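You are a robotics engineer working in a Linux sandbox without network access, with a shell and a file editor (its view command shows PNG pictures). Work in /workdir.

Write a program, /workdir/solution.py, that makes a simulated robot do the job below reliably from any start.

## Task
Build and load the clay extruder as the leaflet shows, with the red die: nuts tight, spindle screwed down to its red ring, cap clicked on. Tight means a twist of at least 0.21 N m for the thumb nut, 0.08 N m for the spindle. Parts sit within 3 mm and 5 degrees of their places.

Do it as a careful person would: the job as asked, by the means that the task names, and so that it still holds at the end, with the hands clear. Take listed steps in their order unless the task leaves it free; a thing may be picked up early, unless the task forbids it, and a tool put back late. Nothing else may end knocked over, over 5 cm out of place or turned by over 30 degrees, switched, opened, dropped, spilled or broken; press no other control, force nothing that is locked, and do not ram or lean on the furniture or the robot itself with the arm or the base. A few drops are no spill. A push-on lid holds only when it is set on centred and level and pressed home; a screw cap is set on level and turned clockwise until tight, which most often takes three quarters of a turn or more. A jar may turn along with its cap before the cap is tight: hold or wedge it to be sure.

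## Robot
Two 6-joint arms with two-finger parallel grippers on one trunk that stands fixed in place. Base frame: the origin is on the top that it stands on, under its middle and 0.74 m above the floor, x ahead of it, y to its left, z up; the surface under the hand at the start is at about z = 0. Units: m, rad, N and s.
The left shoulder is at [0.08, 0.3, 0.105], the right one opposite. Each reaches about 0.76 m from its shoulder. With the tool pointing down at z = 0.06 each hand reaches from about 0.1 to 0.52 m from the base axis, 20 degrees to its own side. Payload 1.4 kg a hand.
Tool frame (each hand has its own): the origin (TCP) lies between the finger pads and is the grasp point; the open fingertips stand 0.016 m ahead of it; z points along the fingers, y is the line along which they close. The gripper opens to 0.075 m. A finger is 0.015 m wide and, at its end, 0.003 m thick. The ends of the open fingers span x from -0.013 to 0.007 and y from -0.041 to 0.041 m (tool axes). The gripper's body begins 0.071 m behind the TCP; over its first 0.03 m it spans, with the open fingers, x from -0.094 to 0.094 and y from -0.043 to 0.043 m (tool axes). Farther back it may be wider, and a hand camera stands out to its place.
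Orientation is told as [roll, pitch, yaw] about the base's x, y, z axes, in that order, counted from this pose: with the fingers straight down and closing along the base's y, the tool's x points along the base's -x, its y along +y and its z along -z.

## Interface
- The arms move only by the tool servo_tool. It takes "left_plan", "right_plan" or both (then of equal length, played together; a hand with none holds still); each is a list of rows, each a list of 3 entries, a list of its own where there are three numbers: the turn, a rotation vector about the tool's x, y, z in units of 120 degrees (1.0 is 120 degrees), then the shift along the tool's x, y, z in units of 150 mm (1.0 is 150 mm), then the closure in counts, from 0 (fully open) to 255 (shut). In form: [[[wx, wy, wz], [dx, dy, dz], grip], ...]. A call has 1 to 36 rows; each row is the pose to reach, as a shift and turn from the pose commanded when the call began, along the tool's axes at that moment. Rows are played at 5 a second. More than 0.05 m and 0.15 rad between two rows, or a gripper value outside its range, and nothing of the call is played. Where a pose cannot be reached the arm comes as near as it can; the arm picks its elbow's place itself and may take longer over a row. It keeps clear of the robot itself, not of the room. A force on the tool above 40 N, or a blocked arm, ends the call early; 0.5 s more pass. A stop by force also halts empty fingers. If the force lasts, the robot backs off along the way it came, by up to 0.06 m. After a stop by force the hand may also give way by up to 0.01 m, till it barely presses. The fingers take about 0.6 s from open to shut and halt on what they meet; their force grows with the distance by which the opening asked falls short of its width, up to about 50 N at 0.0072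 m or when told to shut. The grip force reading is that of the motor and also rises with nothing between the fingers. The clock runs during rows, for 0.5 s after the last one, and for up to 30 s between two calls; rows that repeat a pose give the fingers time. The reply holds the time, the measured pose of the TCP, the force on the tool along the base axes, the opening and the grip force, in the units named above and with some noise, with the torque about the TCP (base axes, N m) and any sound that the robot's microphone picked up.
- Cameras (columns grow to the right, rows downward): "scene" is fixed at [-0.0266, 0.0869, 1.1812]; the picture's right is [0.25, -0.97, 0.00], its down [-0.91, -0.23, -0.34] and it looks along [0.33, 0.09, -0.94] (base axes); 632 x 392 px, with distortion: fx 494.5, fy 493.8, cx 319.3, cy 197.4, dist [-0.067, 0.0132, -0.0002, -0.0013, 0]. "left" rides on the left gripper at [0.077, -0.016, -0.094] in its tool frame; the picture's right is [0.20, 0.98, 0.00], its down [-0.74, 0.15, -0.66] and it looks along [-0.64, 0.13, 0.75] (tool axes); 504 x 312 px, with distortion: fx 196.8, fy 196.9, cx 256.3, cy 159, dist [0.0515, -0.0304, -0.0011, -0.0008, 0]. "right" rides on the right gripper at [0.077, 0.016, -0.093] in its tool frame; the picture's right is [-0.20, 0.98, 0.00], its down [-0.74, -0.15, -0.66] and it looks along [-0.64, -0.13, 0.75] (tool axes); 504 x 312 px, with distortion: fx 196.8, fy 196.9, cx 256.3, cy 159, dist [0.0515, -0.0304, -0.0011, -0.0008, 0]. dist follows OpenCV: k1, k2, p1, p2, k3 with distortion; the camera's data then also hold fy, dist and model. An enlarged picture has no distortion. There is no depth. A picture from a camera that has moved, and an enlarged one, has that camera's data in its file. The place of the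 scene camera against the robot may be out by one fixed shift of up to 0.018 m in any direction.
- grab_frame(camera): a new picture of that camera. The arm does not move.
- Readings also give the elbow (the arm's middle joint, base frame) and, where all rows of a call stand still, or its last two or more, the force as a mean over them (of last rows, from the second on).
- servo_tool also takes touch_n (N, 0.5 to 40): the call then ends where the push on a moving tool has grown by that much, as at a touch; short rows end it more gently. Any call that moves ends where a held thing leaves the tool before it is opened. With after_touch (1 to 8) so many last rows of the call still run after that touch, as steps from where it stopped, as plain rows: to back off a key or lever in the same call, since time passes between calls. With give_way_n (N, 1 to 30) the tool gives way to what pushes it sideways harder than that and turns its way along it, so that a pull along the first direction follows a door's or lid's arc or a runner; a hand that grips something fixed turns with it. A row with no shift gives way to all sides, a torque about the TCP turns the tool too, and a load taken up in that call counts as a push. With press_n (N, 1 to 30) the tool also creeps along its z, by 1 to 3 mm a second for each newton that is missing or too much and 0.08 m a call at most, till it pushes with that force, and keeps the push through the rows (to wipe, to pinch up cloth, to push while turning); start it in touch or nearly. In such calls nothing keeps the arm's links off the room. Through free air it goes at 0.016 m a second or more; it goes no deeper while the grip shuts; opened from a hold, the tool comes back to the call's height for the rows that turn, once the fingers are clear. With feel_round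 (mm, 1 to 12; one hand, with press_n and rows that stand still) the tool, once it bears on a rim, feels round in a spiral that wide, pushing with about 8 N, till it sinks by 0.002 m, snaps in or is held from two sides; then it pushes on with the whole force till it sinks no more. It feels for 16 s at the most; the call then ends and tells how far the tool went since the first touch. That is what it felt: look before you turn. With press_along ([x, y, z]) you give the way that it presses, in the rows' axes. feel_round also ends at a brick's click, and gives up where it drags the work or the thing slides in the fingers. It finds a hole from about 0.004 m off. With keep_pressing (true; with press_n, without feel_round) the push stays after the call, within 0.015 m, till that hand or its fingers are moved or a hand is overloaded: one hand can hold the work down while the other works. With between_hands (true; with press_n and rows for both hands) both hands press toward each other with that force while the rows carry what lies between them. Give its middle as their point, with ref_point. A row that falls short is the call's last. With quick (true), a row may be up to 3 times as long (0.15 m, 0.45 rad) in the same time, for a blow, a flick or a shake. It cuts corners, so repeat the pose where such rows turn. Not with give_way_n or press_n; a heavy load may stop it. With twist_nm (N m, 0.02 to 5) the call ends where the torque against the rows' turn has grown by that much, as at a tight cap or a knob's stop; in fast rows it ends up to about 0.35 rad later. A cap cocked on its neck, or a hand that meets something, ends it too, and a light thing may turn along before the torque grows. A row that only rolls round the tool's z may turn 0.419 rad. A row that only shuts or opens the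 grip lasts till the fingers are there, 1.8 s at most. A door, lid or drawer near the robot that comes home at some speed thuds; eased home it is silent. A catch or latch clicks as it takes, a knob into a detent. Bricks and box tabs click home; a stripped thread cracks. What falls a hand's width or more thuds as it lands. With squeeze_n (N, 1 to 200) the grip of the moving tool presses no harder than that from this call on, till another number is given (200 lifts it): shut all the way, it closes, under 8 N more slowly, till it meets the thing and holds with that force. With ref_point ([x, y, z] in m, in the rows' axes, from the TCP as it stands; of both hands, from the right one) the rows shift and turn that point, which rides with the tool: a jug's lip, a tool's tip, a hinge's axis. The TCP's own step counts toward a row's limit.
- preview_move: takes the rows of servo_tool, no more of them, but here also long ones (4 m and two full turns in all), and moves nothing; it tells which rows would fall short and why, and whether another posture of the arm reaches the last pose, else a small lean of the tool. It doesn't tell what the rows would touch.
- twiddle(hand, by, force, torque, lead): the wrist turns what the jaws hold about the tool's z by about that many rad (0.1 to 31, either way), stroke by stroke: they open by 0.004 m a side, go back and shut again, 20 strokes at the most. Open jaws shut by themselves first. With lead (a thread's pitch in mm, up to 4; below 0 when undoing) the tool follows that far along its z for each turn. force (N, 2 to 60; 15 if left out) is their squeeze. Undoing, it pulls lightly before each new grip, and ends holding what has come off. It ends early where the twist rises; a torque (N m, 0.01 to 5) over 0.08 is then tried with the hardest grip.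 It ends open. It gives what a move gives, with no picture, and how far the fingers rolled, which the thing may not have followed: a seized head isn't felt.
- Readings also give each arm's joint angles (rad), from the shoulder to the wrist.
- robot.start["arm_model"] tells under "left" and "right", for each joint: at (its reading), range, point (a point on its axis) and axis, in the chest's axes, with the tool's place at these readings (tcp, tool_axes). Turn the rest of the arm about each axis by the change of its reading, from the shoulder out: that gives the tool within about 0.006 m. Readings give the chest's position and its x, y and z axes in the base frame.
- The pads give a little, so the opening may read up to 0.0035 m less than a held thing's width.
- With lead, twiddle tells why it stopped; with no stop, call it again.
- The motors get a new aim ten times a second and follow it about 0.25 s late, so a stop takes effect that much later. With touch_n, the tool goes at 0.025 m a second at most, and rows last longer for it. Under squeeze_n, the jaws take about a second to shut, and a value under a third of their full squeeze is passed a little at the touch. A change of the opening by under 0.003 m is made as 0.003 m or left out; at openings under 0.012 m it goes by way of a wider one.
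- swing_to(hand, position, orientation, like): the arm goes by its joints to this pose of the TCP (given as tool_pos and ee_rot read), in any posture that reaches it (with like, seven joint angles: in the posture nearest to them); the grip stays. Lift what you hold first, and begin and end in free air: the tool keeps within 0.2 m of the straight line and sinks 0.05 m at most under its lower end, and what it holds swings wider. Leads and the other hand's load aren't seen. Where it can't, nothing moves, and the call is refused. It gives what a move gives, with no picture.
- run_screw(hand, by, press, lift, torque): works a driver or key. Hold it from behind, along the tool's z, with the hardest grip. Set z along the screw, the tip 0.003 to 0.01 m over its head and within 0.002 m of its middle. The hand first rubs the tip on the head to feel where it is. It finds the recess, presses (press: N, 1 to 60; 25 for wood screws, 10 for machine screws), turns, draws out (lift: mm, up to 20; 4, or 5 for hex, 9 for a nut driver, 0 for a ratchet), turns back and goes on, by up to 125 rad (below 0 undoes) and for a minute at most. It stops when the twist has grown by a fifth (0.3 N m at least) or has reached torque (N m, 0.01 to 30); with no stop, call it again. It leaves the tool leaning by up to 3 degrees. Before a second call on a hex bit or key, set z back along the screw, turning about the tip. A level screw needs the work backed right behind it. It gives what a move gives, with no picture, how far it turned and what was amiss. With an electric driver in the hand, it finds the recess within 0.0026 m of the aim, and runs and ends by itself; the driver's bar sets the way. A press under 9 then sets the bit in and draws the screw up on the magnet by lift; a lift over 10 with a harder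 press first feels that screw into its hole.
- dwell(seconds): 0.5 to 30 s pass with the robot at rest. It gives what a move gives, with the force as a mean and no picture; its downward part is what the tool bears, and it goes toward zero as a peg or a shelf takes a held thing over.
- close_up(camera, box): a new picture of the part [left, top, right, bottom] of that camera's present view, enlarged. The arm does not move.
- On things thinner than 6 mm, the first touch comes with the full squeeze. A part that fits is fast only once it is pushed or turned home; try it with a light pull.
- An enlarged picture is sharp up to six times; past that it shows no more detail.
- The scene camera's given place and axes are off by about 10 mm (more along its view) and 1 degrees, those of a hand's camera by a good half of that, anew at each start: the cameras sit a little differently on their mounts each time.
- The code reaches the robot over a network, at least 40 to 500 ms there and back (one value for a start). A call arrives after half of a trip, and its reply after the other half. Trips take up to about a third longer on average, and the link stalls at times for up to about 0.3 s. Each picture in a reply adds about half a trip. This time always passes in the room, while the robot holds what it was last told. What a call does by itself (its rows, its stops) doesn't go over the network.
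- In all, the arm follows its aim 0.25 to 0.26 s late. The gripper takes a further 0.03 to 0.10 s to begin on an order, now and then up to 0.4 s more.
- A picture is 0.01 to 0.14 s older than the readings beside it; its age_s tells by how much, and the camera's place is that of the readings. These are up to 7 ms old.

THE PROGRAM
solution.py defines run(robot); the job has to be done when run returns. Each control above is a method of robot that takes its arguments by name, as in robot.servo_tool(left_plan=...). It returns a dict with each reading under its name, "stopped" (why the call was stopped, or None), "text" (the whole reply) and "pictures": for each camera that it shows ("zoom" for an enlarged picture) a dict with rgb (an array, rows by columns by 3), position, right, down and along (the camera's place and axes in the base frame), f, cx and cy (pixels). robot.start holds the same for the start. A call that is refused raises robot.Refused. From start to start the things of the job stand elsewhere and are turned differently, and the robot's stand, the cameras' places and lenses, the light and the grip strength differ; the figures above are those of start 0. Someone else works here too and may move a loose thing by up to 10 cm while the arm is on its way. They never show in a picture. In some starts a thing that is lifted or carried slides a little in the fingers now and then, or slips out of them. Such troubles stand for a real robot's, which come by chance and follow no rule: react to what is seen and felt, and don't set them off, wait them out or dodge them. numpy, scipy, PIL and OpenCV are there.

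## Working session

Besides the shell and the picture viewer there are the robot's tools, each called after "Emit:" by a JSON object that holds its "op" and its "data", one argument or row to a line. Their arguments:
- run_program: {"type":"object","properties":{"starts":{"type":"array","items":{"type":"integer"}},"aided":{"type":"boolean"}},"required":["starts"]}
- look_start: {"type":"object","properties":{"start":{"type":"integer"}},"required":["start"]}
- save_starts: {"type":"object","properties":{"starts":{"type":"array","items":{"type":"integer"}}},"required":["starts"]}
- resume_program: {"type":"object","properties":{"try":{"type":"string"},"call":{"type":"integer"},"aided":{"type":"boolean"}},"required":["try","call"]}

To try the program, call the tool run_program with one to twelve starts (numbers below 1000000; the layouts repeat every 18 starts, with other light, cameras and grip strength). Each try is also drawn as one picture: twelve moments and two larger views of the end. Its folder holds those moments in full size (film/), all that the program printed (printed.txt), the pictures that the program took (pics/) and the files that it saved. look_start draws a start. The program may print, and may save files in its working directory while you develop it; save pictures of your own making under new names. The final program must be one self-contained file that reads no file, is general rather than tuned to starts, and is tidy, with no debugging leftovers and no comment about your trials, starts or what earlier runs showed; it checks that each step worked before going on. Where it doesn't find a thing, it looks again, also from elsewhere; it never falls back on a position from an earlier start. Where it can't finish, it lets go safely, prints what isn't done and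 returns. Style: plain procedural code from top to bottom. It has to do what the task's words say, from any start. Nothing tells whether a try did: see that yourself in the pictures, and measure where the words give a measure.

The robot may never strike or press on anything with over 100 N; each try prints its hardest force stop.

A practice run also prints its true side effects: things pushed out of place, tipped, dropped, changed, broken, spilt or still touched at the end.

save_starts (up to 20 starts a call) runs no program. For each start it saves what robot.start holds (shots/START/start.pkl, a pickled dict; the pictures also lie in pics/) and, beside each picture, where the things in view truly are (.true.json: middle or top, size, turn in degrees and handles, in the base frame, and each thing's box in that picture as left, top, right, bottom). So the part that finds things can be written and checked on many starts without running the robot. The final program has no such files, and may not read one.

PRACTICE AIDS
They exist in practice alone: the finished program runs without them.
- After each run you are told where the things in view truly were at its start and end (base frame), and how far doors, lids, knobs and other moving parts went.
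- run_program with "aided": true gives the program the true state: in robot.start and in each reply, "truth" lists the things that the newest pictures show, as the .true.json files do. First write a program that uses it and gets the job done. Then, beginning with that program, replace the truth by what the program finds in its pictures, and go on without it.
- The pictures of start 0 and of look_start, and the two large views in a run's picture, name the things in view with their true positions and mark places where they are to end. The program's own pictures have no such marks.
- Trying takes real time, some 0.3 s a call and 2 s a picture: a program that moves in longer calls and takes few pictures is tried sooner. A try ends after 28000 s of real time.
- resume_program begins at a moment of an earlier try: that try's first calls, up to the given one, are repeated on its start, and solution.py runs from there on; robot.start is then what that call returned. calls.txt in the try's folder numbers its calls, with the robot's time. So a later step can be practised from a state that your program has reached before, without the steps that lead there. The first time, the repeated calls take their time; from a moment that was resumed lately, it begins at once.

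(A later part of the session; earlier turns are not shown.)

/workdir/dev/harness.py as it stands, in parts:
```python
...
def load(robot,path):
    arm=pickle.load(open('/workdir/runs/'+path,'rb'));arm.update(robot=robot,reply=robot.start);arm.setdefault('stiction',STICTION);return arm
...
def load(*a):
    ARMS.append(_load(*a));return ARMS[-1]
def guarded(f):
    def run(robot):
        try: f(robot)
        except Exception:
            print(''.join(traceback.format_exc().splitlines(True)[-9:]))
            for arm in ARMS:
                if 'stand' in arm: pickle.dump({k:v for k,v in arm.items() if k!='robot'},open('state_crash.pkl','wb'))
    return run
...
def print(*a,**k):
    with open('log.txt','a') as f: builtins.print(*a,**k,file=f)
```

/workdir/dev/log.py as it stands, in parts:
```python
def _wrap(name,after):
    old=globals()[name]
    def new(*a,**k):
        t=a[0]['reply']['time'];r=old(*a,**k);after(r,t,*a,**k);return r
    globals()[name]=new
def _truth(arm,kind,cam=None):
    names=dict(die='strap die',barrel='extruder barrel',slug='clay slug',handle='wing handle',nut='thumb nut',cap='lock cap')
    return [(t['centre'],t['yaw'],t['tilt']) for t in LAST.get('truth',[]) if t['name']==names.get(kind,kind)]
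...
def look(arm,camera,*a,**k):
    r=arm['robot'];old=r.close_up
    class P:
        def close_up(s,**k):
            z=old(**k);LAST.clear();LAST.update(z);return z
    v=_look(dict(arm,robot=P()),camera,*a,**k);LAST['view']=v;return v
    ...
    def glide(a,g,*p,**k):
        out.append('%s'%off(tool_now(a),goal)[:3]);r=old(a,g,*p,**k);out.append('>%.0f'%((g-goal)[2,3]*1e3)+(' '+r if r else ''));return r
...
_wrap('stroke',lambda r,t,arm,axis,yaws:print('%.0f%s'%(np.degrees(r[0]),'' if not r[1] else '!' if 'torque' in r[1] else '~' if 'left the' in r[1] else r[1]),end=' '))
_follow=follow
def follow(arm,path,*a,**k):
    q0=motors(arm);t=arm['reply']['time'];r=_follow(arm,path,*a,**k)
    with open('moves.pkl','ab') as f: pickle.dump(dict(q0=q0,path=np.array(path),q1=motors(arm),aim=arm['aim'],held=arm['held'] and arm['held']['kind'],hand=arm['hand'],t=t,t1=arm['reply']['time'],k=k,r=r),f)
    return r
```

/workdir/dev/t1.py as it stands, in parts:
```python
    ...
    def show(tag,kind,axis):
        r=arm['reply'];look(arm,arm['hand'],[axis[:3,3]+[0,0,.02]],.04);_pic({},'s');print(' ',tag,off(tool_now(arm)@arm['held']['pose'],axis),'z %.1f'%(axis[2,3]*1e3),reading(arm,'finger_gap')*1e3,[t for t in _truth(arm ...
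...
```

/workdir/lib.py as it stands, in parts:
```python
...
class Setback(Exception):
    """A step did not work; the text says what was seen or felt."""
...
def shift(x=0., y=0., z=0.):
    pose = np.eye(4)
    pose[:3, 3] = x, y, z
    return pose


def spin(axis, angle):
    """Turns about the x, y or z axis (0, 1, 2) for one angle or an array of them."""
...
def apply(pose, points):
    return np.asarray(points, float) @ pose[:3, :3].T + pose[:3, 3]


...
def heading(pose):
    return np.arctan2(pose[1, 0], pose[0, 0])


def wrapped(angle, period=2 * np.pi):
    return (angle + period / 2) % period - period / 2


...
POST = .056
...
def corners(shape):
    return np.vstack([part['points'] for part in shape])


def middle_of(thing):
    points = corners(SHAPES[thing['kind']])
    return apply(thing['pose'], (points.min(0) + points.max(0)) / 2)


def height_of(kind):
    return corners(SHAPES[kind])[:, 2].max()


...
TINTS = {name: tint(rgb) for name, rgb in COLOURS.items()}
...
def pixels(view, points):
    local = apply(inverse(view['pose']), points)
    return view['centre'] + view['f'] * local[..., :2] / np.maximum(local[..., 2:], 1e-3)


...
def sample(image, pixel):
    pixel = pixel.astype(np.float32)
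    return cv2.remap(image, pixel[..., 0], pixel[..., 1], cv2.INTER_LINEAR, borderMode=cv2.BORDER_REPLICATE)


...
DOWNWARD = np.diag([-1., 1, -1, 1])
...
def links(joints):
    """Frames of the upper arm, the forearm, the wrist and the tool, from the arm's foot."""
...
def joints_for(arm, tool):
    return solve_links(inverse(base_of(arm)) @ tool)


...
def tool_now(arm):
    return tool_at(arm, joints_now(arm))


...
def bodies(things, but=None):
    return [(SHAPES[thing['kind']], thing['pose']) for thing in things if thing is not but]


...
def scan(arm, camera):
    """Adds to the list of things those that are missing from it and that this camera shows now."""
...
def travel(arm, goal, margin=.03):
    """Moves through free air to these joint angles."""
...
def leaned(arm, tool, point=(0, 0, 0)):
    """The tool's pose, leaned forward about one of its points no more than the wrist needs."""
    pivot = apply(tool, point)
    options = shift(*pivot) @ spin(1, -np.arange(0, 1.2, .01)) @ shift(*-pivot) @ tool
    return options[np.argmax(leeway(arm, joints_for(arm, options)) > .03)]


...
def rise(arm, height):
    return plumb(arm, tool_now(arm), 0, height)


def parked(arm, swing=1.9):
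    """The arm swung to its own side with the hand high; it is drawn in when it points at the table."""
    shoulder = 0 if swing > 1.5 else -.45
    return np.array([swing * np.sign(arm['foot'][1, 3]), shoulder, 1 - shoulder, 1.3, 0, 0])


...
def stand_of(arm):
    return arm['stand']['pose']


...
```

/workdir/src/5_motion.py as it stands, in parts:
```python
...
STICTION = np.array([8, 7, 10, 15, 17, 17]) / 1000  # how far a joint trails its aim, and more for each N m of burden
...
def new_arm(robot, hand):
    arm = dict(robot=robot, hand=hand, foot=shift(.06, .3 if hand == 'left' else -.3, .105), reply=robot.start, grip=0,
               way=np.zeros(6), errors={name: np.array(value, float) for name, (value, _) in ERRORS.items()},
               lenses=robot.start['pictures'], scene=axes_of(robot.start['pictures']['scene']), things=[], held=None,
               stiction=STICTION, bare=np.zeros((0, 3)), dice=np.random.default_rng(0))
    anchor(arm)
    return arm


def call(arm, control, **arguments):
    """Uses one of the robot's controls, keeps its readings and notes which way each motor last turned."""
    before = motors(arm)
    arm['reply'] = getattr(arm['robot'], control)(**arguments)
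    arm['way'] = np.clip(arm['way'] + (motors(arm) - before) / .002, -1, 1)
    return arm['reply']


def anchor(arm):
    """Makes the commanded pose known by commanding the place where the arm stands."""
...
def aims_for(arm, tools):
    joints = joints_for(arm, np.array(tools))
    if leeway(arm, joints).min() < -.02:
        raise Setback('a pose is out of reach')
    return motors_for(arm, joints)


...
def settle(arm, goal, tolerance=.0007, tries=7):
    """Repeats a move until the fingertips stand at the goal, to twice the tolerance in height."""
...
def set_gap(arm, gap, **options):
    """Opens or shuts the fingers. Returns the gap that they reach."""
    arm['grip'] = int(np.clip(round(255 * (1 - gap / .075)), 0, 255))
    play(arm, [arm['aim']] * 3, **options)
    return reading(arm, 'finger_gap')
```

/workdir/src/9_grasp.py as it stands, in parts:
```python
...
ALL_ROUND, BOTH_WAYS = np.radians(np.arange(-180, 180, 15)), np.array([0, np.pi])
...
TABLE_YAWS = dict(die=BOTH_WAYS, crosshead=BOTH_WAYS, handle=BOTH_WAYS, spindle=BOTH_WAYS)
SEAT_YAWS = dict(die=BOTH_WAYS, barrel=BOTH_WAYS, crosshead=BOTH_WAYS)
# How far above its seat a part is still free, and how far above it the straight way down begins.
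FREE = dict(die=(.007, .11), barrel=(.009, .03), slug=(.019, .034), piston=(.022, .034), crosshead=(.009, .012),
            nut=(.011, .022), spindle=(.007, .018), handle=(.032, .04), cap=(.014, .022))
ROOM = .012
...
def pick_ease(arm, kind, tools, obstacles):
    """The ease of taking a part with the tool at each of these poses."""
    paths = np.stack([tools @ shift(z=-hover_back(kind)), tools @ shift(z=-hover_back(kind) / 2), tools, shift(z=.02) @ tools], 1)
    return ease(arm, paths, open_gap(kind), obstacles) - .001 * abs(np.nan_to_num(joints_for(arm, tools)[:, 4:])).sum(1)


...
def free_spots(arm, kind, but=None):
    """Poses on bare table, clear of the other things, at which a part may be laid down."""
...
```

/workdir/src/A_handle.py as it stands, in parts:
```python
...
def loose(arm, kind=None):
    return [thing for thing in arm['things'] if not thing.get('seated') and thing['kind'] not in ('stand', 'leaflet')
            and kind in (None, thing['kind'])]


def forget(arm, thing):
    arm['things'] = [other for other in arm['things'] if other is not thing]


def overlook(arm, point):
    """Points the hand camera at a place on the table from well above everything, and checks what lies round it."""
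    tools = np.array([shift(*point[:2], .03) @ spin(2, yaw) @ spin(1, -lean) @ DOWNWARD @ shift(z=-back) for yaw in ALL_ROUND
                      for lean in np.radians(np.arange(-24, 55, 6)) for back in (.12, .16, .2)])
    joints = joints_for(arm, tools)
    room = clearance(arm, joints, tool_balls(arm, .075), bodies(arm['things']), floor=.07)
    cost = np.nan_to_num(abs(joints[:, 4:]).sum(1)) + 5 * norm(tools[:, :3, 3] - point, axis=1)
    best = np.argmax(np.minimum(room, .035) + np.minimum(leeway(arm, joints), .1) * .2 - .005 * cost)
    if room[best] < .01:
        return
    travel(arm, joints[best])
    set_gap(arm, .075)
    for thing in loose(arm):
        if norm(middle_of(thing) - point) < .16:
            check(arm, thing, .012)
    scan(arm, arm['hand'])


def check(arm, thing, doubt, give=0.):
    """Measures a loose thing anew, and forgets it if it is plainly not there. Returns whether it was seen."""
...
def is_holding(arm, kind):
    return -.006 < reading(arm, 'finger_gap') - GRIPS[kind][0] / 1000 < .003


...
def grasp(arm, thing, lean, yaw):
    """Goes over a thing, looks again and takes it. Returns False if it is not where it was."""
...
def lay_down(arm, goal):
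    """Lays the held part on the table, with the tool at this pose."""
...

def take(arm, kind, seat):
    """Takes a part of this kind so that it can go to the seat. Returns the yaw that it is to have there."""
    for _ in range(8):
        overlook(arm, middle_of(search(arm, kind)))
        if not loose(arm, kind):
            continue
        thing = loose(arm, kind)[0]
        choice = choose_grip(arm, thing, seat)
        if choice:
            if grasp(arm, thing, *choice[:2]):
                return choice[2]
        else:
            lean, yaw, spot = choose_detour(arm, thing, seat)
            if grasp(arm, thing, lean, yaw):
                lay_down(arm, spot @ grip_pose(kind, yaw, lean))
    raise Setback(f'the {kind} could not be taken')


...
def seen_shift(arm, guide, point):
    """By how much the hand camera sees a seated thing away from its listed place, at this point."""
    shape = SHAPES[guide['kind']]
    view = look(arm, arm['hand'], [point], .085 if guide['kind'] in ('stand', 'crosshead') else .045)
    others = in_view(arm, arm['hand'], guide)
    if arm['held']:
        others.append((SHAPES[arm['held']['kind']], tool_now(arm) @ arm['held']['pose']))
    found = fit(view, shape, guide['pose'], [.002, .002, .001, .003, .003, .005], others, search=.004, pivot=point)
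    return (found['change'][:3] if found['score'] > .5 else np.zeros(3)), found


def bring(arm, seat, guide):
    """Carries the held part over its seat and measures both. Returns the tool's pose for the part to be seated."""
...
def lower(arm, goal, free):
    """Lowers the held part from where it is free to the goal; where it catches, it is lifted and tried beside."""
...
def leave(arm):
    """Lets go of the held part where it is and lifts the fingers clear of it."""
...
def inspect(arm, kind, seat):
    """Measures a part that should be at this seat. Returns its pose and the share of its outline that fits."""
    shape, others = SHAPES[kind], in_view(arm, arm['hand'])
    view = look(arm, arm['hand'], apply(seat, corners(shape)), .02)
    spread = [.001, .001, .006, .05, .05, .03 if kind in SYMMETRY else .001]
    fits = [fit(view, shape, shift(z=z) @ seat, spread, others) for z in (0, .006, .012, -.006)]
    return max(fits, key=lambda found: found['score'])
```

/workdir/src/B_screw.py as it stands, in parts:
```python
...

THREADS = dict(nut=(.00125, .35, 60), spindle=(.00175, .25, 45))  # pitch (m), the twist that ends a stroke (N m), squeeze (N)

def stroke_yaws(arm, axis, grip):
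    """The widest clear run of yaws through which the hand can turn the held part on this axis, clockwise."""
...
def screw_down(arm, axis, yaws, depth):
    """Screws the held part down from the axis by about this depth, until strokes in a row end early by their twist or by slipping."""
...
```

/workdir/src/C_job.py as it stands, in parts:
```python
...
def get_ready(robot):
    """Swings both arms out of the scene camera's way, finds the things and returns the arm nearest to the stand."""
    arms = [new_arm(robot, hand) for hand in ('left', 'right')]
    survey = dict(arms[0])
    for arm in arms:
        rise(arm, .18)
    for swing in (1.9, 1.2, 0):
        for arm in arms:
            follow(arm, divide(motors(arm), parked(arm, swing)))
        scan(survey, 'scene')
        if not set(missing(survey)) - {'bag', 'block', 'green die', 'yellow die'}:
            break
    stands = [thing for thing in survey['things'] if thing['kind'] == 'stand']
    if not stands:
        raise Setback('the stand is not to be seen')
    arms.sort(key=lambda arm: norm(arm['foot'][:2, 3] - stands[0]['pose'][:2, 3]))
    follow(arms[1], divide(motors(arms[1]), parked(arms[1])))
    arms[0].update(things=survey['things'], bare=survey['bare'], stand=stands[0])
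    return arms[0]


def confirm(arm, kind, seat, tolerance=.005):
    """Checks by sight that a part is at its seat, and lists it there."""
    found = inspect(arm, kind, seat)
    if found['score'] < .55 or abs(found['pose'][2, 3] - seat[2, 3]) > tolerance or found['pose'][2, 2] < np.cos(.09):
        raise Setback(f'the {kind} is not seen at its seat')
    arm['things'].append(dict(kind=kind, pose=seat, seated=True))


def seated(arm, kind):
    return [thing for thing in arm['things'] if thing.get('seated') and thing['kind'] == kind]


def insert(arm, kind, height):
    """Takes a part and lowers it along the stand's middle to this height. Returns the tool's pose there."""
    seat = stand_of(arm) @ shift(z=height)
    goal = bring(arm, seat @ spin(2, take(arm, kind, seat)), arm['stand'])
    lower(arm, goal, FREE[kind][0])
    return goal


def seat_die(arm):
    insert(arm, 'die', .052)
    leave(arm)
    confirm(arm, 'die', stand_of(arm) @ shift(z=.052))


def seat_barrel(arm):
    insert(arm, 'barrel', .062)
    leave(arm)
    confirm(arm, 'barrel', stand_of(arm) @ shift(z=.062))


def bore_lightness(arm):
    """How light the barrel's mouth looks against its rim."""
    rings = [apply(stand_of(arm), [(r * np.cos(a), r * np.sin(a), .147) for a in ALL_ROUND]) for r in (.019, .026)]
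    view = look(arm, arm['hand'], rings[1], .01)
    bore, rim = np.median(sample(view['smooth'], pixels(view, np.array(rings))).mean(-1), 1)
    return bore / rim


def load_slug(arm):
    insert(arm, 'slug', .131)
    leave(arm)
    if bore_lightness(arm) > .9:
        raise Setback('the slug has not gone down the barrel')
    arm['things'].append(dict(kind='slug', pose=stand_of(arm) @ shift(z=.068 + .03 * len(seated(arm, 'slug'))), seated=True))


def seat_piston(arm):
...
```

View /tmp/m.png

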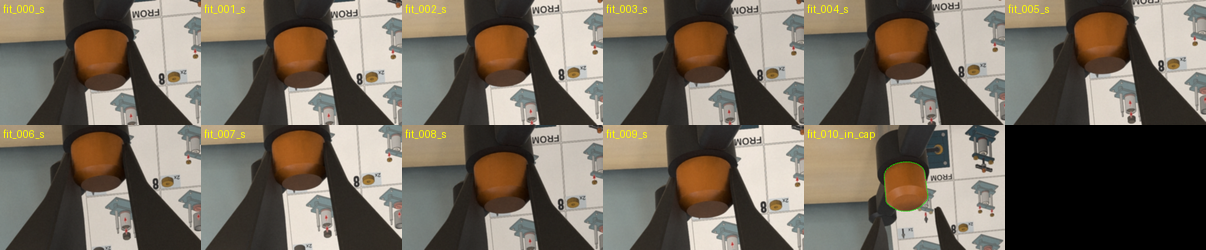

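```bash
cd /workdir
python3 - <<'E'
import sys; sys.path.insert(0,'tools'); from sub import sub
sub('src/5_motion.py',"""    arm['reply'] = getattr(arm['robot'], control)(**arguments)
""","""    try:
        arm['reply'] = getattr(arm['robot'], control)(**arguments)
    except arm['robot'].Refused as refusal:
        raise Setback(f'a move was refused ({refusal})')
    arm['heard'] += str(arm['reply'].get('heard', ''))
""")
sub('src/5_motion.py',"stiction=STICTION, bare","stiction=STICTION, heard='', bare")
sub('src/5_motion.py',"keeps its readings and notes","keeps its readings and sounds, and notes")
sub('src/9_grasp.py',"crosshead=BOTH_WAYS)\n# How","crosshead=BOTH_WAYS, handle=np.radians([-46, 46]))\n# How")
sub('src/9_grasp.py',"spindle=(.007, .018), handle=(.032, .04), cap=(.014, .022)","spindle=(.008, .019), handle=(.032, .04), cap=(.012, .02)")
sub('src/A_handle.py','''def overlook(arm, point):
    """Points the hand camera at a place on the table from well above everything, and checks what lies round it."""
    tools = np.array([shift(*point[:2], .03) @ spin(2, yaw) @ spin(1, -lean) @ DOWNWARD @ shift(z=-back) for yaw in ALL_ROUND
                      for lean in np.radians(np.arange(-24, 55, 6)) for back in (.12, .16, .2)])
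''','''def point_camera(arm, point, backs):
    """Points the open hand, and so its camera, at a point from one of these distances. Returns whether it could."""
    tools = np.array([shift(*point) @ spin(2, yaw) @ spin(1, -lean) @ DOWNWARD @ shift(z=-back) for yaw in ALL_ROUND
                      for lean in np.radians(np.arange(-24, 55, 6)) for back in backs])
''')
sub('src/A_handle.py','''    if room[best] < .01:
        return
    travel(arm, joints[best])
    set_gap(arm, .075)
    for thing in loose(arm):
        if norm(middle_of(thing) - point) < .16:
            check(arm, thing, .012)
    scan(arm, arm['hand'])
''','''    if room[best] > .01:
        travel(arm, joints[best])
        set_gap(arm, .075)
    return room[best] > .01


def overlook(arm, point):
    """Looks at a place on the table from well above everything, and checks what lies round it."""
    if point_camera(arm, np.r_[point[:2], .03], (.12, .16, .2)):
        for thing in loose(arm):
            if norm((middle_of(thing) - point)[:2]) < .16:
                check(arm, thing, .012)
        scan(arm, arm['hand'])
''')
sub('src/A_handle.py','''def take(arm, kind, seat):''','''def put_aside(arm):
    """Lays the held part on a free spot of the table."""
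    kind, spots = arm['held']['kind'], free_spots(arm, arm['held']['kind'])
    tools = np.vstack([spots @ spin(2, yaw) @ inverse(arm['held']['pose']) for yaw in BOTH_WAYS])
    lay_down(arm, tools[pick_ease(arm, kind, tools, bodies(arm['things'])).argmax()])


def take(arm, kind, seat):''')
sub('src/A_handle.py',"apply(seat, corners(shape)), .02)","apply(seat, corners(shape)), .02) or look(arm, arm['hand'])")
sub('src/A_handle.py',"else .045)\n","else .045) or look(arm, arm['hand'])\n")
sub('src/B_screw.py',"spindle=(.00175, .25, 45)","spindle=(.00175, .2, 45)")
s=open('src/C_job.py').read()
s=s[:s.index('def confirm')]
s=s.replace("""    arms.sort(key""","""    stands[0]['pose'] = shift(*stands[0]['pose'][:3, 3]) @ spin(2, wrapped(heading(stands[0]['pose']), np.pi))
    arms.sort(key""")
s+='''def seated(arm, kind):
    return [thing for thing in arm['things'] if thing.get('seated') and thing['kind'] == kind]


def list_seated(arm, kind, seat):
    arm['things'].append(dict(kind=kind, pose=seat, seated=True))


def confirm(arm, kind, seat, tolerance=.005):
    """Checks by sight that a part is at its seat, if need be from a second place, and lists it there."""
    for _ in range(2):
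        found = inspect(arm, kind, seat)
        if found['score'] > .55 and abs(found['pose'][2, 3] - seat[2, 3]) < tolerance and found['pose'][2, 2] > np.cos(.09):
            return list_seated(arm, kind, seat)
        list_seated(arm, kind, shift(z=.005) @ seat)
        try:
            point_camera(arm, apply(seat, [0, 0, height_of(kind)]), (.06, .09, .13))
        finally:
            arm['things'].pop()
    raise Setback(f'the {kind} is not seen at its seat')


def insert(arm, kind, height, guide):
    """Takes a part and lowers it along the stand's middle to this height. Returns its seat and the tool's pose there."""
    seat = stand_of(arm) @ shift(z=height)
    seat = seat @ spin(2, take(arm, kind, seat))
    goal = bring(arm, seat, guide)
    lower(arm, goal, FREE[kind][0])
    return seat, goal


def seat_die(arm):
    seat, _ = insert(arm, 'die', .052, arm['stand'])
    leave(arm)
    confirm(arm, 'die', seat)


def seat_barrel(arm):
    seat, _ = insert(arm, 'barrel', .062, arm['stand'])
    leave(arm)
    confirm(arm, 'barrel', seat)


def bore_lightness(arm):
    """How light the barrel's mouth looks against its rim."""
    rings = [apply(stand_of(arm), [(r * np.cos(a), r * np.sin(a), .147) for a in ALL_ROUND]) for r in (.019, .026)]
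    view = look(arm, arm['hand'], rings[1], .01) or look(arm, arm['hand'])
    bore, rim = np.median(sample(view['smooth'], pixels(view, np.array(rings))).mean(-1), 1)
    return bore / rim


def load_slug(arm):
    insert(arm, 'slug', .131, arm['stand'])
    leave(arm)
    if bore_lightness(arm) > .8:
        raise Setback('the slug has not gone down the barrel')
    list_seated(arm, 'slug', stand_of(arm) @ shift(z=.068 + .03 * len(seated(arm, 'slug'))))


def seat_piston(arm):
    seat, _ = insert(arm, 'piston', .128, arm['stand'])
    leave(arm)
    if bore_lightness(arm) < .8:
        raise Setback('the piston is not level with the mouth of the barrel')
    list_seated(arm, 'piston', seat)


def seat_crosshead(arm):
    """The wrist cannot hold it level that high, so it is started on the studs with a lean and slides down when let go."""
    stand = stand_of(arm)
    yaw = take(arm, 'crosshead', stand @ shift(z=.19) @ spin(1, -.22) @ spin(2, np.pi / 2))
    held = arm['held']['pose']
    tool = leaned(arm, stand @ shift(z=.199) @ spin(2, np.pi / 2 + yaw) @ inverse(held), held[:3, 3])
    lower(arm, bring(arm, shift(z=-FREE['crosshead'][0]) @ tool @ held, arm['stand']), FREE['crosshead'][0])
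    leave(arm)
    confirm(arm, 'crosshead', stand @ shift(z=.167) @ spin(2, np.pi / 2), .008)


def screw_in(arm, kind, seat, depth):
    """Takes a part, sets it on its thread by this depth above its seat and screws it tight."""
    axis = shift(*seat[:3, 3] + [0, 0, depth + .001])
    take(arm, kind, axis)
    yaws = stroke_yaws(arm, axis, inverse(arm['held']['pose']))
    goal = bring(arm, axis @ spin(2, yaws[0]), seated(arm, 'crosshead')[0])
    lower(arm, goal, FREE[kind][0])
    axis[2, 3] = (goal @ arm['held']['pose'])[2, 3] - .001
    screw_down(arm, axis, yaws, depth)


def fasten_nut(arm):
    seat = stand_of(arm) @ shift(0, -POST if seated(arm, 'nut') else POST, .181)
    screw_in(arm, 'nut', seat, .007)
    leave(arm)
    confirm(arm, 'nut', seat, .004)


def ring_height(arm):
    """How far above the crosshead the spindle's red ring ends."""
    crosshead = seated(arm, 'crosshead')[0]
    top = apply(crosshead['pose'], [0, 0, .014])
    top = top + seen_shift(arm, crosshead, top)[0]
    view = look(arm, arm['hand'], [top], .025) or look(arm, arm['hand'])
    facing, heights = (view['pose'][:3, 3] - top) * [1, 1, 0], np.arange(-.004, .022, .00025)
    tints = sample(view['tint'], pixels(view, top + .006 * facing / norm(facing) + heights[:, None] * [0, 0, 1])[None])[0]
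    return heights[tints[:, 0] > TINTS['red'][0] / 2].max(initial=-np.inf)


def fasten_spindle(arm):
    seat = stand_of(arm) @ shift(z=.1655)
    screw_in(arm, 'spindle', seat, .011)
    if not -.002 < ring_height(arm) < .006:
        raise Setback('the red ring of the spindle is not at the crosshead')
    leave(arm)
    list_seated(arm, 'spindle', seat)


def seat_handle(arm):
    seat, _ = insert(arm, 'handle', .2385, seated(arm, 'crosshead')[0])
    leave(arm)
    confirm(arm, 'handle', seat)


def square_handle(arm):
    """Turns the handle in line with the crosshead: the open fingertips push its wings until both touch."""
    handle, square = seated(arm, 'handle')[0], stand_of(arm) @ shift(z=.2385) @ spin(2, np.pi / 2)
    fingertips = spin(1, -.63) @ DOWNWARD @ shift(.006, 0, -.016)
    back, near, touch = [stand_of(arm) @ shift(x, 0, .2435) @ fingertips for x in (-.06, -.02, -.0045)]
    travel(arm, joints_for(arm, back))
    set_gap(arm, .055)
    settle(arm, back, .0015)
    glide(arm, near, .004)
    glide(arm, touch, .002)
    settle(arm, touch, tries=2)
    glide(arm, near)
    glide(arm, shift(z=.02) @ back)
    forget(arm, handle)
    found = inspect(arm, 'handle', square)
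    list_seated(arm, 'handle', square)
    if found['score'] < .5 or abs(wrapped(heading(found['pose']) - heading(square), np.pi)) > .07:
        raise Setback('the handle is not in line with the crosshead')


def click_cap(arm):
    seat, goal = insert(arm, 'cap', .258, seated(arm, 'crosshead')[0])
    arm['heard'] = ''
    for push in (8, 13, 18, 24, 30, 34):
        follow(arm, aims_for(arm, [goal]), push=push)
        if 'snap' in arm['heard'] or 'click' in arm['heard']:
            break
    else:
        follow(arm, aims_for(arm, [goal]), push=-5)
        if tool_now(arm)[2, 3] > goal[2, 3] + .005:
            raise Setback('the cap does not click on')
    glide(arm, goal)
    leave(arm)
    confirm(arm, 'cap', shift(z=-.001) @ seat)


def recover(arm):
    """Frees the hand after a setback, and looks where a part that it has lost may have fallen."""
    held = arm['held']
    if held and is_holding(arm, held['kind']):
        if norm((tool_now(arm) - stand_of(arm))[:2, 3]) < .08:
            rise(arm, FREE[held['kind']][1])
        put_aside(arm)
    elif held:
        arm['held'] = None
        call(arm, 'dwell', seconds=2)
        overlook(arm, tool_now(arm)[:3, 3])


def attempt(arm, step, tries=5):
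    for number in range(tries):
        try:
            if number:
                recover(arm)
            return step(arm)
        except Setback as setback:
            print(f'Setback: {setback}.')
    raise Setback('a step has failed again and again')


STEPS = (('the calibration', calibrate), ('the red die', seat_die), ('the barrel', seat_barrel),
         ('the first slug', load_slug), ('the second slug', load_slug), ('the piston', seat_piston),
         ('the crosshead', seat_crosshead), ('the first nut', fasten_nut), ('the second nut', fasten_nut),
         ('the spindle', fasten_spindle), ('the handle', seat_handle), ('the turn of the handle', square_handle),
         ('the cap', click_cap))


def stand_back(arm):
    recover(arm)
    travel(arm, parked(arm, 1.2))


def run(robot):
    arm, undone = None, [name for name, _ in STEPS]
    try:
        arm = get_ready(robot)
        for name, step in STEPS:
            attempt(arm, step)
            undone.remove(name)
    except Setback as setback:
        print(f'Stopping: {setback}.')
    try:
        if arm:
            attempt(arm, stand_back, 2)
    except Setback:
        set_gap(arm, .075)
    print('Not done: ' + ', '.join(undone) + '.' if undone else 'The extruder is built and loaded.')
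'''
open('src/C_job.py','w').write(s)
sub('dev/log.py',"_follow=follow","""_wrap('ring_height',lambda r,t,arm:print('  ring %.1f'%(r*1e3),_truth(arm,'spindle')))
_call=call
def call(arm,control,**k):
    r=_call(arm,control,**k)
    if r.get('heard'): print('  HEARD',r['heard'],r['time'])
    if r.get('stopped') and 'twist_nm' not in k: print('  STOP',r['stopped'][:70],r['time'])
    return r
_follow=follow""")
open('dev/t1.py','w').write('''_attempt=attempt
def attempt(arm,step,*a):
    def logged(arm):
        try: return step(arm)
        except Setback:
            print('  at',' < '.join(f.name for f in traceback.extract_tb(sys.exc_info()[2])[:0:-1] if f.name!='new'),'t',arm['reply']['time']);raise
    print('#',step.__name__,arm['reply']['time']);_attempt(arm,logged,*a)
    N.append(1);pickle.dump({k:v for k,v in arm.items() if k!='robot'},open('state_%02d.pkl'%len(N),'wb'))
N=[]
import sys
run=guarded(run)
''')
E
python3 tools/build.py dev/harness.py dev/log.py dev/t1.py; python3 -c "import lib"; cat > tools/show.sh <<'E'
#!/bin/bash
# usage: show.sh N  -> condensed logs of the last batch
cd /workdir; n=$(ls -d runs/* | tail -1 | cut -c6-8)
for d in runs/${1:-$n}_*; do echo "=== $d $(tail -1 $d/calls.txt)"; grep -v "^  held\|^  guide\|^  lower\|kept$\|^  bore\|~~~\|^  inspect.* 0\.[789]./\|^  inspect.* 1\.00/\|grasp.*True" $d/log.txt | sed -E 's/(([0-9]+) )(\2 ){3,}/\2.. /g' | cut -c1-${2:-200} | awk '/^#/{printf "%s ",$0;n=1;next}{if(n)print "";n=0;print}'; done
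E
chmod +x tools/show.sh
```

```text
(no output)
```

Emit:
{"op": "run_program", "data": {
  "starts": [7,3,1,8],
  "aided": true
}}

```text
start 7: the program ran to its end; ended at 1496 s after 1032 calls; force stops 0; side effects: none; picture: runs/042_start7/film.png
truly, at the start (base frame, m): strap die middle [0.232, 0.298, 0.008], turned -24.0 degrees; extruder barrel middle [0.149, 0.429, 0.043], turned 46.0 degrees; clay slug middle [0.473, 0.282, 0.015], turned -59.0 degrees; clay slug middle [0.362, 0.603, 0.015], turned -4.0 degrees; piston middle [0.463, 0.561, 0.018], turned 74.0 degrees; crosshead middle [0.158, 0.078, 0.007], turned -6.0 degrees; wing handle middle [0.207, 0.179, 0.009], turned -36.0 degrees; thumb nut middle [0.464, 0.361, 0.008], turned 102.0 degrees; thumb nut middle [0.311, 0.169, 0.008], turned 78.0 degrees; spindle middle [0.524, 0.174, 0.013], turned 5.0 degrees; lock cap middle [0.274, 0.073, 0.009], turned 115.0 degrees; long ware board middle [0.48, -0.2, 0.006], turned -88.0 degrees; star die middle [0.255, 0.43, 0.008], turned -70.0 degrees; spindle block middle [0.425, 0.1, 0.017], turned -90.0 degrees; leaflet middle [0.636, 0.525, 0.133], turned -89.0 degrees; coil die middle [0.265, 0.61, 0.008], turned -70.0 degrees
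truly, at the end (base frame, m): strap die middle [0.36, 0.299, 0.06], turned -90.0 degrees; extruder barrel middle [0.36, 0.299, 0.105], turned -43.0 degrees; clay slug middle [0.486, 0.343, 0.023], turned 136.0 degrees; clay slug middle [0.362, 0.297, 0.083], turned -75.0 degrees; piston middle [0.463, 0.561, 0.018], turned 74.0 degrees; crosshead middle [0.158, 0.078, 0.007], turned -6.0 degrees; wing handle middle [0.207, 0.179, 0.009], turned -36.0 degrees; thumb nut middle [0.463, 0.362, 0.008], turned 103.0 degrees; thumb nut middle [0.311, 0.169, 0.008], turned 78.0 degrees; spindle middle [0.524, 0.174, 0.013], turned 5.0 degrees; lock cap middle [0.274, 0.073, 0.009], turned 115.0 degrees; star die middle [0.255, 0.43, 0.008], turned -70.0 degrees; coil die middle [0.265, 0.61, 0.008], turned -70.0 degrees

start 3: the program ran to its end; ended at 1910 s after 877 calls; force stops 2, the hardest at 44 N; side effects: none; picture: runs/042_start3/film.png
truly, at the start (base frame, m): strap die middle [0.174, -0.071, 0.008], turned 154.0 degrees; extruder barrel middle [0.366, 0.051, 0.043], turned 20.0 degrees; clay slug middle [0.469, -0.053, 0.015], turned -175.0 degrees; clay slug middle [0.524, -0.369, 0.015], turned -121.0 degrees; piston middle [0.439, -0.165, 0.018], turned -132.0 degrees; crosshead middle [0.288, -0.479, 0.007], turned -99.0 degrees; wing handle middle [0.29, -0.313, 0.009], turned 88.0 degrees; thumb nut middle [0.216, -0.382, 0.008], turned -29.0 degrees; thumb nut middle [0.134, -0.458, 0.008], turned -165.0 degrees; spindle middle [0.302, -0.621, 0.012], turned 11.0 degrees; lock cap middle [0.465, -0.385, 0.009], turned -67.0 degrees; bagged clay middle [0.45, 0.25, 0.043], turned -94.0 degrees; spindle block middle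 [0.425, -0.5, 0.017], turned -90.0 degrees; star die middle [0.255, -0.17, 0.008], turned -70.0 degrees; leaflet middle [0.623, -0.065, 0.133], turned -87.0 degrees; coil die middle [0.265, 0.01, 0.008], turned -70.0 degrees
truly, at the end (base frame, m): extruder barrel middle [0.359, -0.3, 0.105], turned -28.0 degrees; piston middle [0.359, -0.3, 0.146], turned -149.0 degrees; crosshead middle [0.359, -0.3, 0.174], turned -90.0 degrees; wing handle middle [0.29, -0.313, 0.009], turned 88.0 degrees; thumb nut middle [0.36, -0.356, 0.189], turned 34.0 degrees; thumb nut middle [0.36, -0.244, 0.189], turned -36.0 degrees; spindle middle [0.359, -0.3, 0.223], turned 143.0 degrees; lock cap middle [0.465, -0.385, 0.009], turned -67.0 degrees; spindle block middle [0.425, -0.5, 0.017], turned -90.0 degrees

start 1: the program ran to its end; ended at 1121 s after 633 calls; force stops 0; side effects: none; picture: runs/042_start1/film.png
truly, at the start (base frame, m): strap die middle [0.431, 0.033, 0.008], turned 131.0 degrees; extruder barrel middle [0.453, -0.112, 0.043], turned 117.0 degrees; clay slug middle [0.479, -0.2, 0.015], turned -93.0 degrees; clay slug middle [0.453, 0.118, 0.015], turned 112.0 degrees; piston middle [0.33, 0.013, 0.018], turned -92.0 degrees; crosshead middle [0.387, -0.485, 0.007], turned 170.0 degrees; wing handle middle [0.24, -0.205, 0.009], turned -71.0 degrees; thumb nut middle [0.133, -0.207, 0.008], turned 108.0 degrees; thumb nut middle [0.212, -0.513, 0.008], turned -87.0 degrees; spindle middle [0.242, -0.404, 0.012], turned -26.0 degrees; lock cap middle [0.229, -0.334, 0.009], turned 166.0 degrees; bagged clay middle [0.45, 0.35, 0.043], turned -94.0 degrees; spindle block middle [0.425, -0.4, 0.017], turned -90.0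 degrees; coil die middle [0.265, 0.11, 0.008], turned -70.0 degrees; star die middle [0.255, -0.07, 0.008], turned -70.0 degrees; leaflet middle [0.633, 0.012, 0.133], turned -85.0 degrees
truly, at the end (base frame, m): strap die middle [0.36, -0.2, 0.06], turned 92.0 degrees; extruder barrel middle [0.36, -0.2, 0.105], turned 73.0 degrees; clay slug middle [0.359, -0.198, 0.083], turned 75.0 degrees; piston middle [0.36, -0.2, 0.146], turned -123.0 degrees; crosshead middle [0.359, -0.199, 0.174], turned -90.0 degrees; wing handle middle [0.24, -0.205, 0.009], turned -71.0 degrees; thumb nut middle [0.133, -0.207, 0.008], turned 108.0 degrees; thumb nut middle [0.36, -0.144, 0.189], turned 42.0 degrees; spindle middle [0.242, -0.404, 0.012], turned -26.0 degrees; spindle block middle [0.425, -0.4, 0.017], turned -90.0 degrees

start 8: the program ran to its end; ended at 2 s after 2 calls; force stops 0; side effects: none; picture: runs/042_start8/film.png
truly, at the start (base frame, m): strap die middle [0.366, 0.607, 0.008], turned -117.0 degrees; extruder barrel middle [0.493, 0.566, 0.043], turned -167.0 degrees; clay slug middle [0.293, 0.481, 0.015], turned 83.0 degrees; clay slug middle [0.437, 0.286, 0.015], turned 17.0 degrees; piston middle [0.438, 0.392, 0.018], turned -81.0 degrees; crosshead middle [0.506, 0.175, 0.007], turned 50.0 degrees; wing handle middle [0.204, 0.23, 0.009], turned 149.0 degrees; thumb nut middle [0.508, 0.281, 0.008], turned -8.0 degrees; thumb nut middle [0.277, -0.058, 0.008], turned -113.0 degrees; spindle middle [0.408, 0.131, 0.012], turned -73.0 degrees; lock cap middle [0.213, 0.149, 0.009], turned -32.0 degrees; coil die middle [0.265, 0.56, 0.008], turned -70.0 degrees; long ware board middle [0.48, -0.25, 0.006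], turned -88.0 degrees; star die middle [0.255, 0.38, 0.008], turned -70.0 degrees; bagged clay middle [0.45, 0.8, 0.043], turned -94.0 degrees; spindle block middle [0.425, 0.05, 0.017], turned -90.0 degrees
truly, at the end (base frame, m): strap die middle [0.366, 0.607, 0.008], turned -117.0 degrees; extruder barrel middle [0.493, 0.566, 0.043], turned -167.0 degrees; clay slug middle [0.293, 0.481, 0.015], turned 83.0 degrees; clay slug middle [0.437, 0.286, 0.015], turned 17.0 degrees; piston middle [0.438, 0.392, 0.018], turned -81.0 degrees; crosshead middle [0.506, 0.175, 0.007], turned 50.0 degrees; wing handle middle [0.204, 0.23, 0.009], turned 149.0 degrees; thumb nut middle [0.508, 0.281, 0.008], turned -8.0 degrees; thumb nut middle [0.277, -0.058, 0.008], turned -113.0 degrees; spindle middle [0.408, 0.131, 0.012], turned -73.0 degrees; lock cap middle [0.213, 0.149, 0.009], turned -32.0 degrees; coil die middle [0.265, 0.56, 0.008], turned -70.0 degrees; long ware board middle [0.48, -0.25, 0.006], turned -88.0 degrees; star die middle [0.255, 0.38, 0.008], turned -70.0 degrees; bagged clay middle [0.45, 0.8, 0.043], turned -94.0 degrees; spindle block middle [0.425, 0.05, 0.017], turned -90.0 degrees
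```

```bash
cd /workdir; tools/show.sh
```

```text
=== runs/042_start1 633 1121.0 s servo_tool
# calibrate 57.4 # seat_die 161.7 
  laid [  49.4 -610.    26.4]
# seat_barrel 282.7 # load_slug 346.6 # load_slug 405.9 # seat_piston 454.4 # seat_crosshead 510.8 # fasten_nut 564.0 
120.. 119 120.. 119 120 119 9! 23!   inspect nut [-0.7  0.  -3.4 -0.6  0.4  0. ] 0.91/101 [([0.133, -0.207, 0.008], 108.0, 0), ([0.36, -0.144, 0.189], 42.0, 0)]
# fasten_nut 1038.1 
  at travel < grasp < take < screw_in < fasten_nut t 1054.7
Setback: the arm was stopped on its way (out of reach).
  at travel < grasp < take < screw_in < fasten_nut t 1069.4
Setback: the arm was stopped on its way (out of reach).
  at travel < grasp < take < screw_in < fasten_nut t 1084.6
Setback: the arm was stopped on its way (out of reach).
  at travel < grasp < take < screw_in < fasten_nut t 1100.2
Setback: the arm was stopped on its way (out of reach).
  at travel < grasp < take < screw_in < fasten_nut t 1116.0
Setback: the arm was stopped on its way (out of reach).
Stopping: a step has failed again and again.
# stand_back 1116.0 
Not done: the second nut, the spindle, the handle, the turn of the handle, the cap.
=== runs/042_start3 877 1909.9 s servo_tool
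# calibrate 21.2 # seat_die 154.8 # seat_barrel 207.1 # load_slug 251.0 # load_slug 297.9 # seat_piston 349.2 # seat_crosshead 404.3 
  not seen spindle FORGOTTEN
# fasten_nut 455.1 
116 115 116 115 115 116.. 115 116 117~ 66~ 43!   inspect nut [ 0.1  0.  -0.8 -0.5  0.7 -0. ] 0.99/109 [([0.216, -0.382, 0.008], -29.0, 0), ([0.36, -0.244, 0.189], -36.0, 0)]
# fasten_nut 905.0 
116 116 115 116.. 115 116.. 71! 83!   inspect nut [ 0.1 -0.7 -1.   0.9  0.3 -0. ] 0.97/106 [([0.36, -0.356, 0.189], 34.0, 0), ([0.36, -0.244, 0.189], -36.0, 0)]
# fasten_spindle 1356.6 
  laid [ 128.  -111.2   20.5]
120 99! 120 20! 110!   guide crosshead [-0.5  0.  -0.5] 0.89/56
  ring 12.0 [([0.359, -0.3, 0.224], 164.0, 0)]
  at fasten_spindle t 1527.8
Setback: the red ring of the spindle is not at the crosshead.
  STOP stopped in row 6 (right hand): the force on the tool passed its limit  1533.4
Setback: the arm was stopped on its way (stopped in row 6 (right hand): the force on the tool passed its limit at 40 N (the readings are from after the stop); the commanded pose is now the measured on
  not seen cap FORGOTTEN
  not seen bag FORGOTTEN
  at search < take < screw_in < fasten_spindle t 1699.0
Setback: the spindle is not to be found.
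  not seen cap FORGOTTEN
  STOP stopped in row 18 (right hand): the force on the tool passed its limit 1750.5
  at travel < point_camera < overlook < search < take < screw_in < fasten_spindle t 1751.5
Setback: the arm was stopped on its way (stopped in row 18 (right hand): the force on the tool passed its limit at 44 N (the readings are from after the stop); the commanded pose is now the measured o
  not seen cap FORGOTTEN
  not seen bag FORGOTTEN
  at search < take < screw_in < fasten_spindle t 1902.5
Setback: the spindle is not to be found.
Stopping: a step has failed again and again.
# stand_back 1902.5 
Not done: the spindle, the handle, the turn of the handle, the cap.
=== runs/042_start7 1032 1496.3 s servo_tool
# calibrate 16.8 # seat_die 164.2 
  STOP stopped in row 5 (left hand): the held thing left the tool; the comman 214.4
  at measure_held < grasp < take < insert < seat_die t 215.5
Setback: the die is no longer between the fingers.
# seat_barrel 315.1 # load_slug 372.2 # load_slug 448.1 
  STOP stopped in row 7 (left hand): the held thing left the tool; the comman 487.8
  at travel < bring < insert < load_slug t 489.0
Setback: the arm was stopped on its way (stopped in row 7 (left hand): the held thing left the tool; the commanded pose is now the measured one).
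  not seen slug FORGOTTEN
  not seen slug FORGOTTEN
  grasp 510 slug False lean 8 [476.3 349.6   0. ] gap 56.8
  at search < take < insert < load_slug t 721.2
Setback: the slug is not to be found.
  at search < take < insert < load_slug t 914.4
Setback: the slug is not to be found.
  at search < take < insert < load_slug t 1105.7
Setback: the slug is not to be found.
  not seen slug FORGOTTEN
  not seen slug FORGOTTEN
  not seen slug FORGOTTEN
  grasp 1194 slug False lean 8 [476.6 348.7   0. ] gap 59.2
  not seen slug FORGOTTEN
  grasp 1281 slug False lean 8 [476.4 349.2   0. ] gap 59.2
  at search < take < insert < load_slug t 1486.3
Setback: the slug is not to be found.
Stopping: a step has failed again and again.
# stand_back 1486.3 
Not done: the second slug, the piston, the crosshead, the first nut, the second nut, the spindle, the handle, the turn of the handle, the cap.
=== runs/042_start8 2 1.8 s swing_to
Stopping: a pose is out of reach.
Not done: the calibration, the red die, the barrel, the first slug, the second slug, the piston, the crosshead, the first nut, the second nut, the spindle, the handle, the turn of the handle, the cap.
```

```bash
cd /workdir && cat > tools/mv.py <<'E'
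import pickle,sys
import numpy as np
np.set_printoptions(precision=2,suppress=True,linewidth=200)
def moves(d):
    f=open('/workdir/runs/'+d+'/moves.pkl','rb');M=[]
    while 1:
        try: M.append(pickle.load(f))
        except EOFError: return M
E
python3 - <<'E'
import sys;sys.path.insert(0,'tools')
from mv import *; from lib import *
for m in moves('042_start1'):
    if m['r']=='out of reach':
        print(m['t'],m['q0'],m['path'][-1],m['q1'],len(m['path']))
        for q in list(m['path'][::4])+[m['path'][-1],m['q1']]:
            u,f,w,t=[shift(.06,-.3,.105)@l for l in links(q)];print('   ',q,'elbow',f[:3,3],'wrist',w[:3,3],'tool',t[:3,3],'cam',apply(t,[.083,.017,-.102]))
        break
M=moves('042_start7')
for m in M:
    if m['r']:
        print(m['t'],m['held'],m['q0'],m['q1'],len(m['path']))
        for q in [m['q0'],m['q1']]:
            t=shift(.06,.3,.105)@links(q)[3];print('   ',t[:3,3],t[:3,2])
E
grep -A3 "held 2[01][0-9] \|held 48" runs/042_start7/log.txt | cut -c1-200 | head -20; python3 -c "
import pickle;s=pickle.load(open('shots/8/start.pkl','rb'));print({k:v for k,v in s.items() if k.endswith(('pos','rot','angles'))})"; grep -n "spindle" runs/042_start3/log.txt | cut -c1-200; grep -A1 "guide crosshead" runs/042_start3/log.txt | grep lower | cut -c1-250
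```

```text
1043.8 [ 0.95 -0.72  2.17  1.44 -0.01 -0.19] [ 1.5  -0.64  2.52  1.31 -0.44 -1.82] [ 1.35 -0.63  2.37  1.31 -0.27 -1.11] 11
    [ 1.09 -0.67  2.21  1.36 -0.07 -0.37] elbow [-0.01 -0.43  0.31] wrist [ 0.11 -0.21  0.38] tool [ 0.11 -0.19  0.14] cam [ 0.02 -0.25  0.21]
    [ 1.31 -0.62  2.34  1.29 -0.24 -0.97] elbow [ 0.03 -0.43  0.32] wrist [ 0.09 -0.19  0.34] tool [ 0.09 -0.18  0.1 ] cam [-0.01 -0.2   0.17]
    [ 1.44 -0.64  2.46  1.31 -0.37 -1.54] elbow [ 0.04 -0.44  0.32] wrist [ 0.07 -0.19  0.31] tool [ 0.09 -0.19  0.07] cam [-0.02 -0.16  0.13]
    [ 1.5  -0.64  2.52  1.31 -0.44 -1.82] elbow [ 0.05 -0.44  0.32] wrist [ 0.07 -0.19  0.3 ] tool [ 0.1  -0.19  0.06] cam [-0.01 -0.14  0.11]
    [ 1.35 -0.63  2.37  1.31 -0.27 -1.11] elbow [ 0.03 -0.43  0.32] wrist [ 0.09 -0.19  0.34] tool [ 0.09 -0.18  0.09] cam [-0.02 -0.19  0.16]
212.4 die [ 0.39 -0.1   2.39  0.98 -0.19  0.74] [ 0.39 -0.14  2.32  1.1  -0.19  0.74] 3
    [0.23 0.3  0.03] [-0.04 -0.22 -0.97]
    [0.23 0.3  0.05] [-0.05 -0.22 -0.97]
484.1 slug [-0.02  0.56  1.36  1.05  0.06  0.51] [0.14 0.29 1.12 1.07 0.17 0.73] 17
    [0.47 0.28 0.06] [ 0.17  0.06 -0.98]
    [0.51 0.36 0.24] [ 0.57  0.25 -0.78]
  held 484 slug gap 41.6 fit 0.49/76 [-1.1  0.5 12.7] lean 1.7 side -0.2 [([0.474, 0.28, 0.036], -59.0, 1)]
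  grasp 453 slug True lean 8 [461.5 282.1  -1. ] gap 41.6
  STOP stopped in row 7 (left hand): the held thing left the tool; the comman 487.8
  at travel < bring < insert < load_slug t 489.0
{'left_tool_pos': [0.1879, 0.6297, 0.1127], 'left_ee_rot': [0.005, 0.005, 0.019], 'left_joint angles': [-1.089, 0.389, 0.0, 1.408, 1.342, 1.578, -1.068], 'right_tool_pos': [0.3985, -0.2939, 0.1211], 'right_ee_rot': [0.016, 0.018, -0.009], 'right_joint angles': [0.009, 0.45, 0.0, 1.29, 1.419, 1.555, 0.017]}
47:  not seen spindle FORGOTTEN
71:# fasten_spindle 1356.6
72:  held 1382 spindle gap 27.2 fit 0.42/66 [-0.5  0.4  6.9] lean 82.1 side 0.2 [([0.303, -0.621, 0.033], 9.0, 82)]
73:  grasp 1364 spindle True lean 82 [ 323.7 -582.5    4.1] gap 27.2
75:  held 1422 spindle gap 27.2 fit 0.60/100 [-1.3  0.1  3.5] lean 60.6 side -0.2 [([0.128, -0.127, 0.036], -139.0, 82)]
76:  grasp 1405 spindle True lean 60 [ 127.  -177.7    3.3] gap 27.2
77:  held 1431 spindle gap 27.2 fit 0.17/28 [-1.3  0.1  3.5] lean 60.6 side -0.2 [([0.36, -0.302, 0.246], -129.0, 3)]
78:  held 1433 spindle gap 27.2 fit 0.24/39 [-1.3  0.1  3.5] lean 60.6 side -0.2 [([0.359, -0.301, 0.238], -129.0, 1)]
83:  at fasten_spindle t 1527.8
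84:Setback: the red ring of the spindle is not at the crosshead.
92:  at search < take < screw_in < fasten_spindle t 1699.0
93:Setback: the spindle is not to be found.
97:  at travel < point_camera < overlook < search < take < screw_in < fasten_spindle t 1751.5
102:  at search < take < screw_in < fasten_spindle t 1902.5
103:Setback: the spindle is not to be found.
106:Not done: the spindle, the handle, the turn of the handle, the cap.
  lower [-0.   0.4 11.4] >5 [-0.6  0.2  7.3] >-2 [-1.1  0.2  6.9] >-4 [-1.2  0.5  6.7] >11 [-1.2 -0.8 11.5] >5 [-2.6 -0.5  7.5] >-2 [-2.9 -0.8  7. ] >-4 [-2.9 -0.7  6.8] >11 [ 1.   0.9 11.4] >5 [0.5 0.7 7.3] >-2 [0.3 0.6 7. ] >-4 [ 1.1  2.2 -1.3  0.5
  lower [ 0.1  0.  10.2] >5 [-0.2  0.1  7.1] >-2 [-0.6  0.2  6.7] >-4 [-0.4  0.   6.6] >11 [-0.8 -0.4 10.6] >5 [-1.3 -0.6  6.7] >-2 [-1.6 -0.5  6.4] >-4 [-1.4 -0.4  6.2] >11 [ 0.8  0.4 11.3] >5 [0.9 1.  3.3] >-2 [ 1.5  1.4 -1.9  0.2 -0.2  0. ] [ 0.9 
  lower [ 0.9 -0.1  7.6] >-2 [ 0.6  0.6 -0.4  0.2 -0.3 -0.2] [ 0.2  0.2 -0.7]
```

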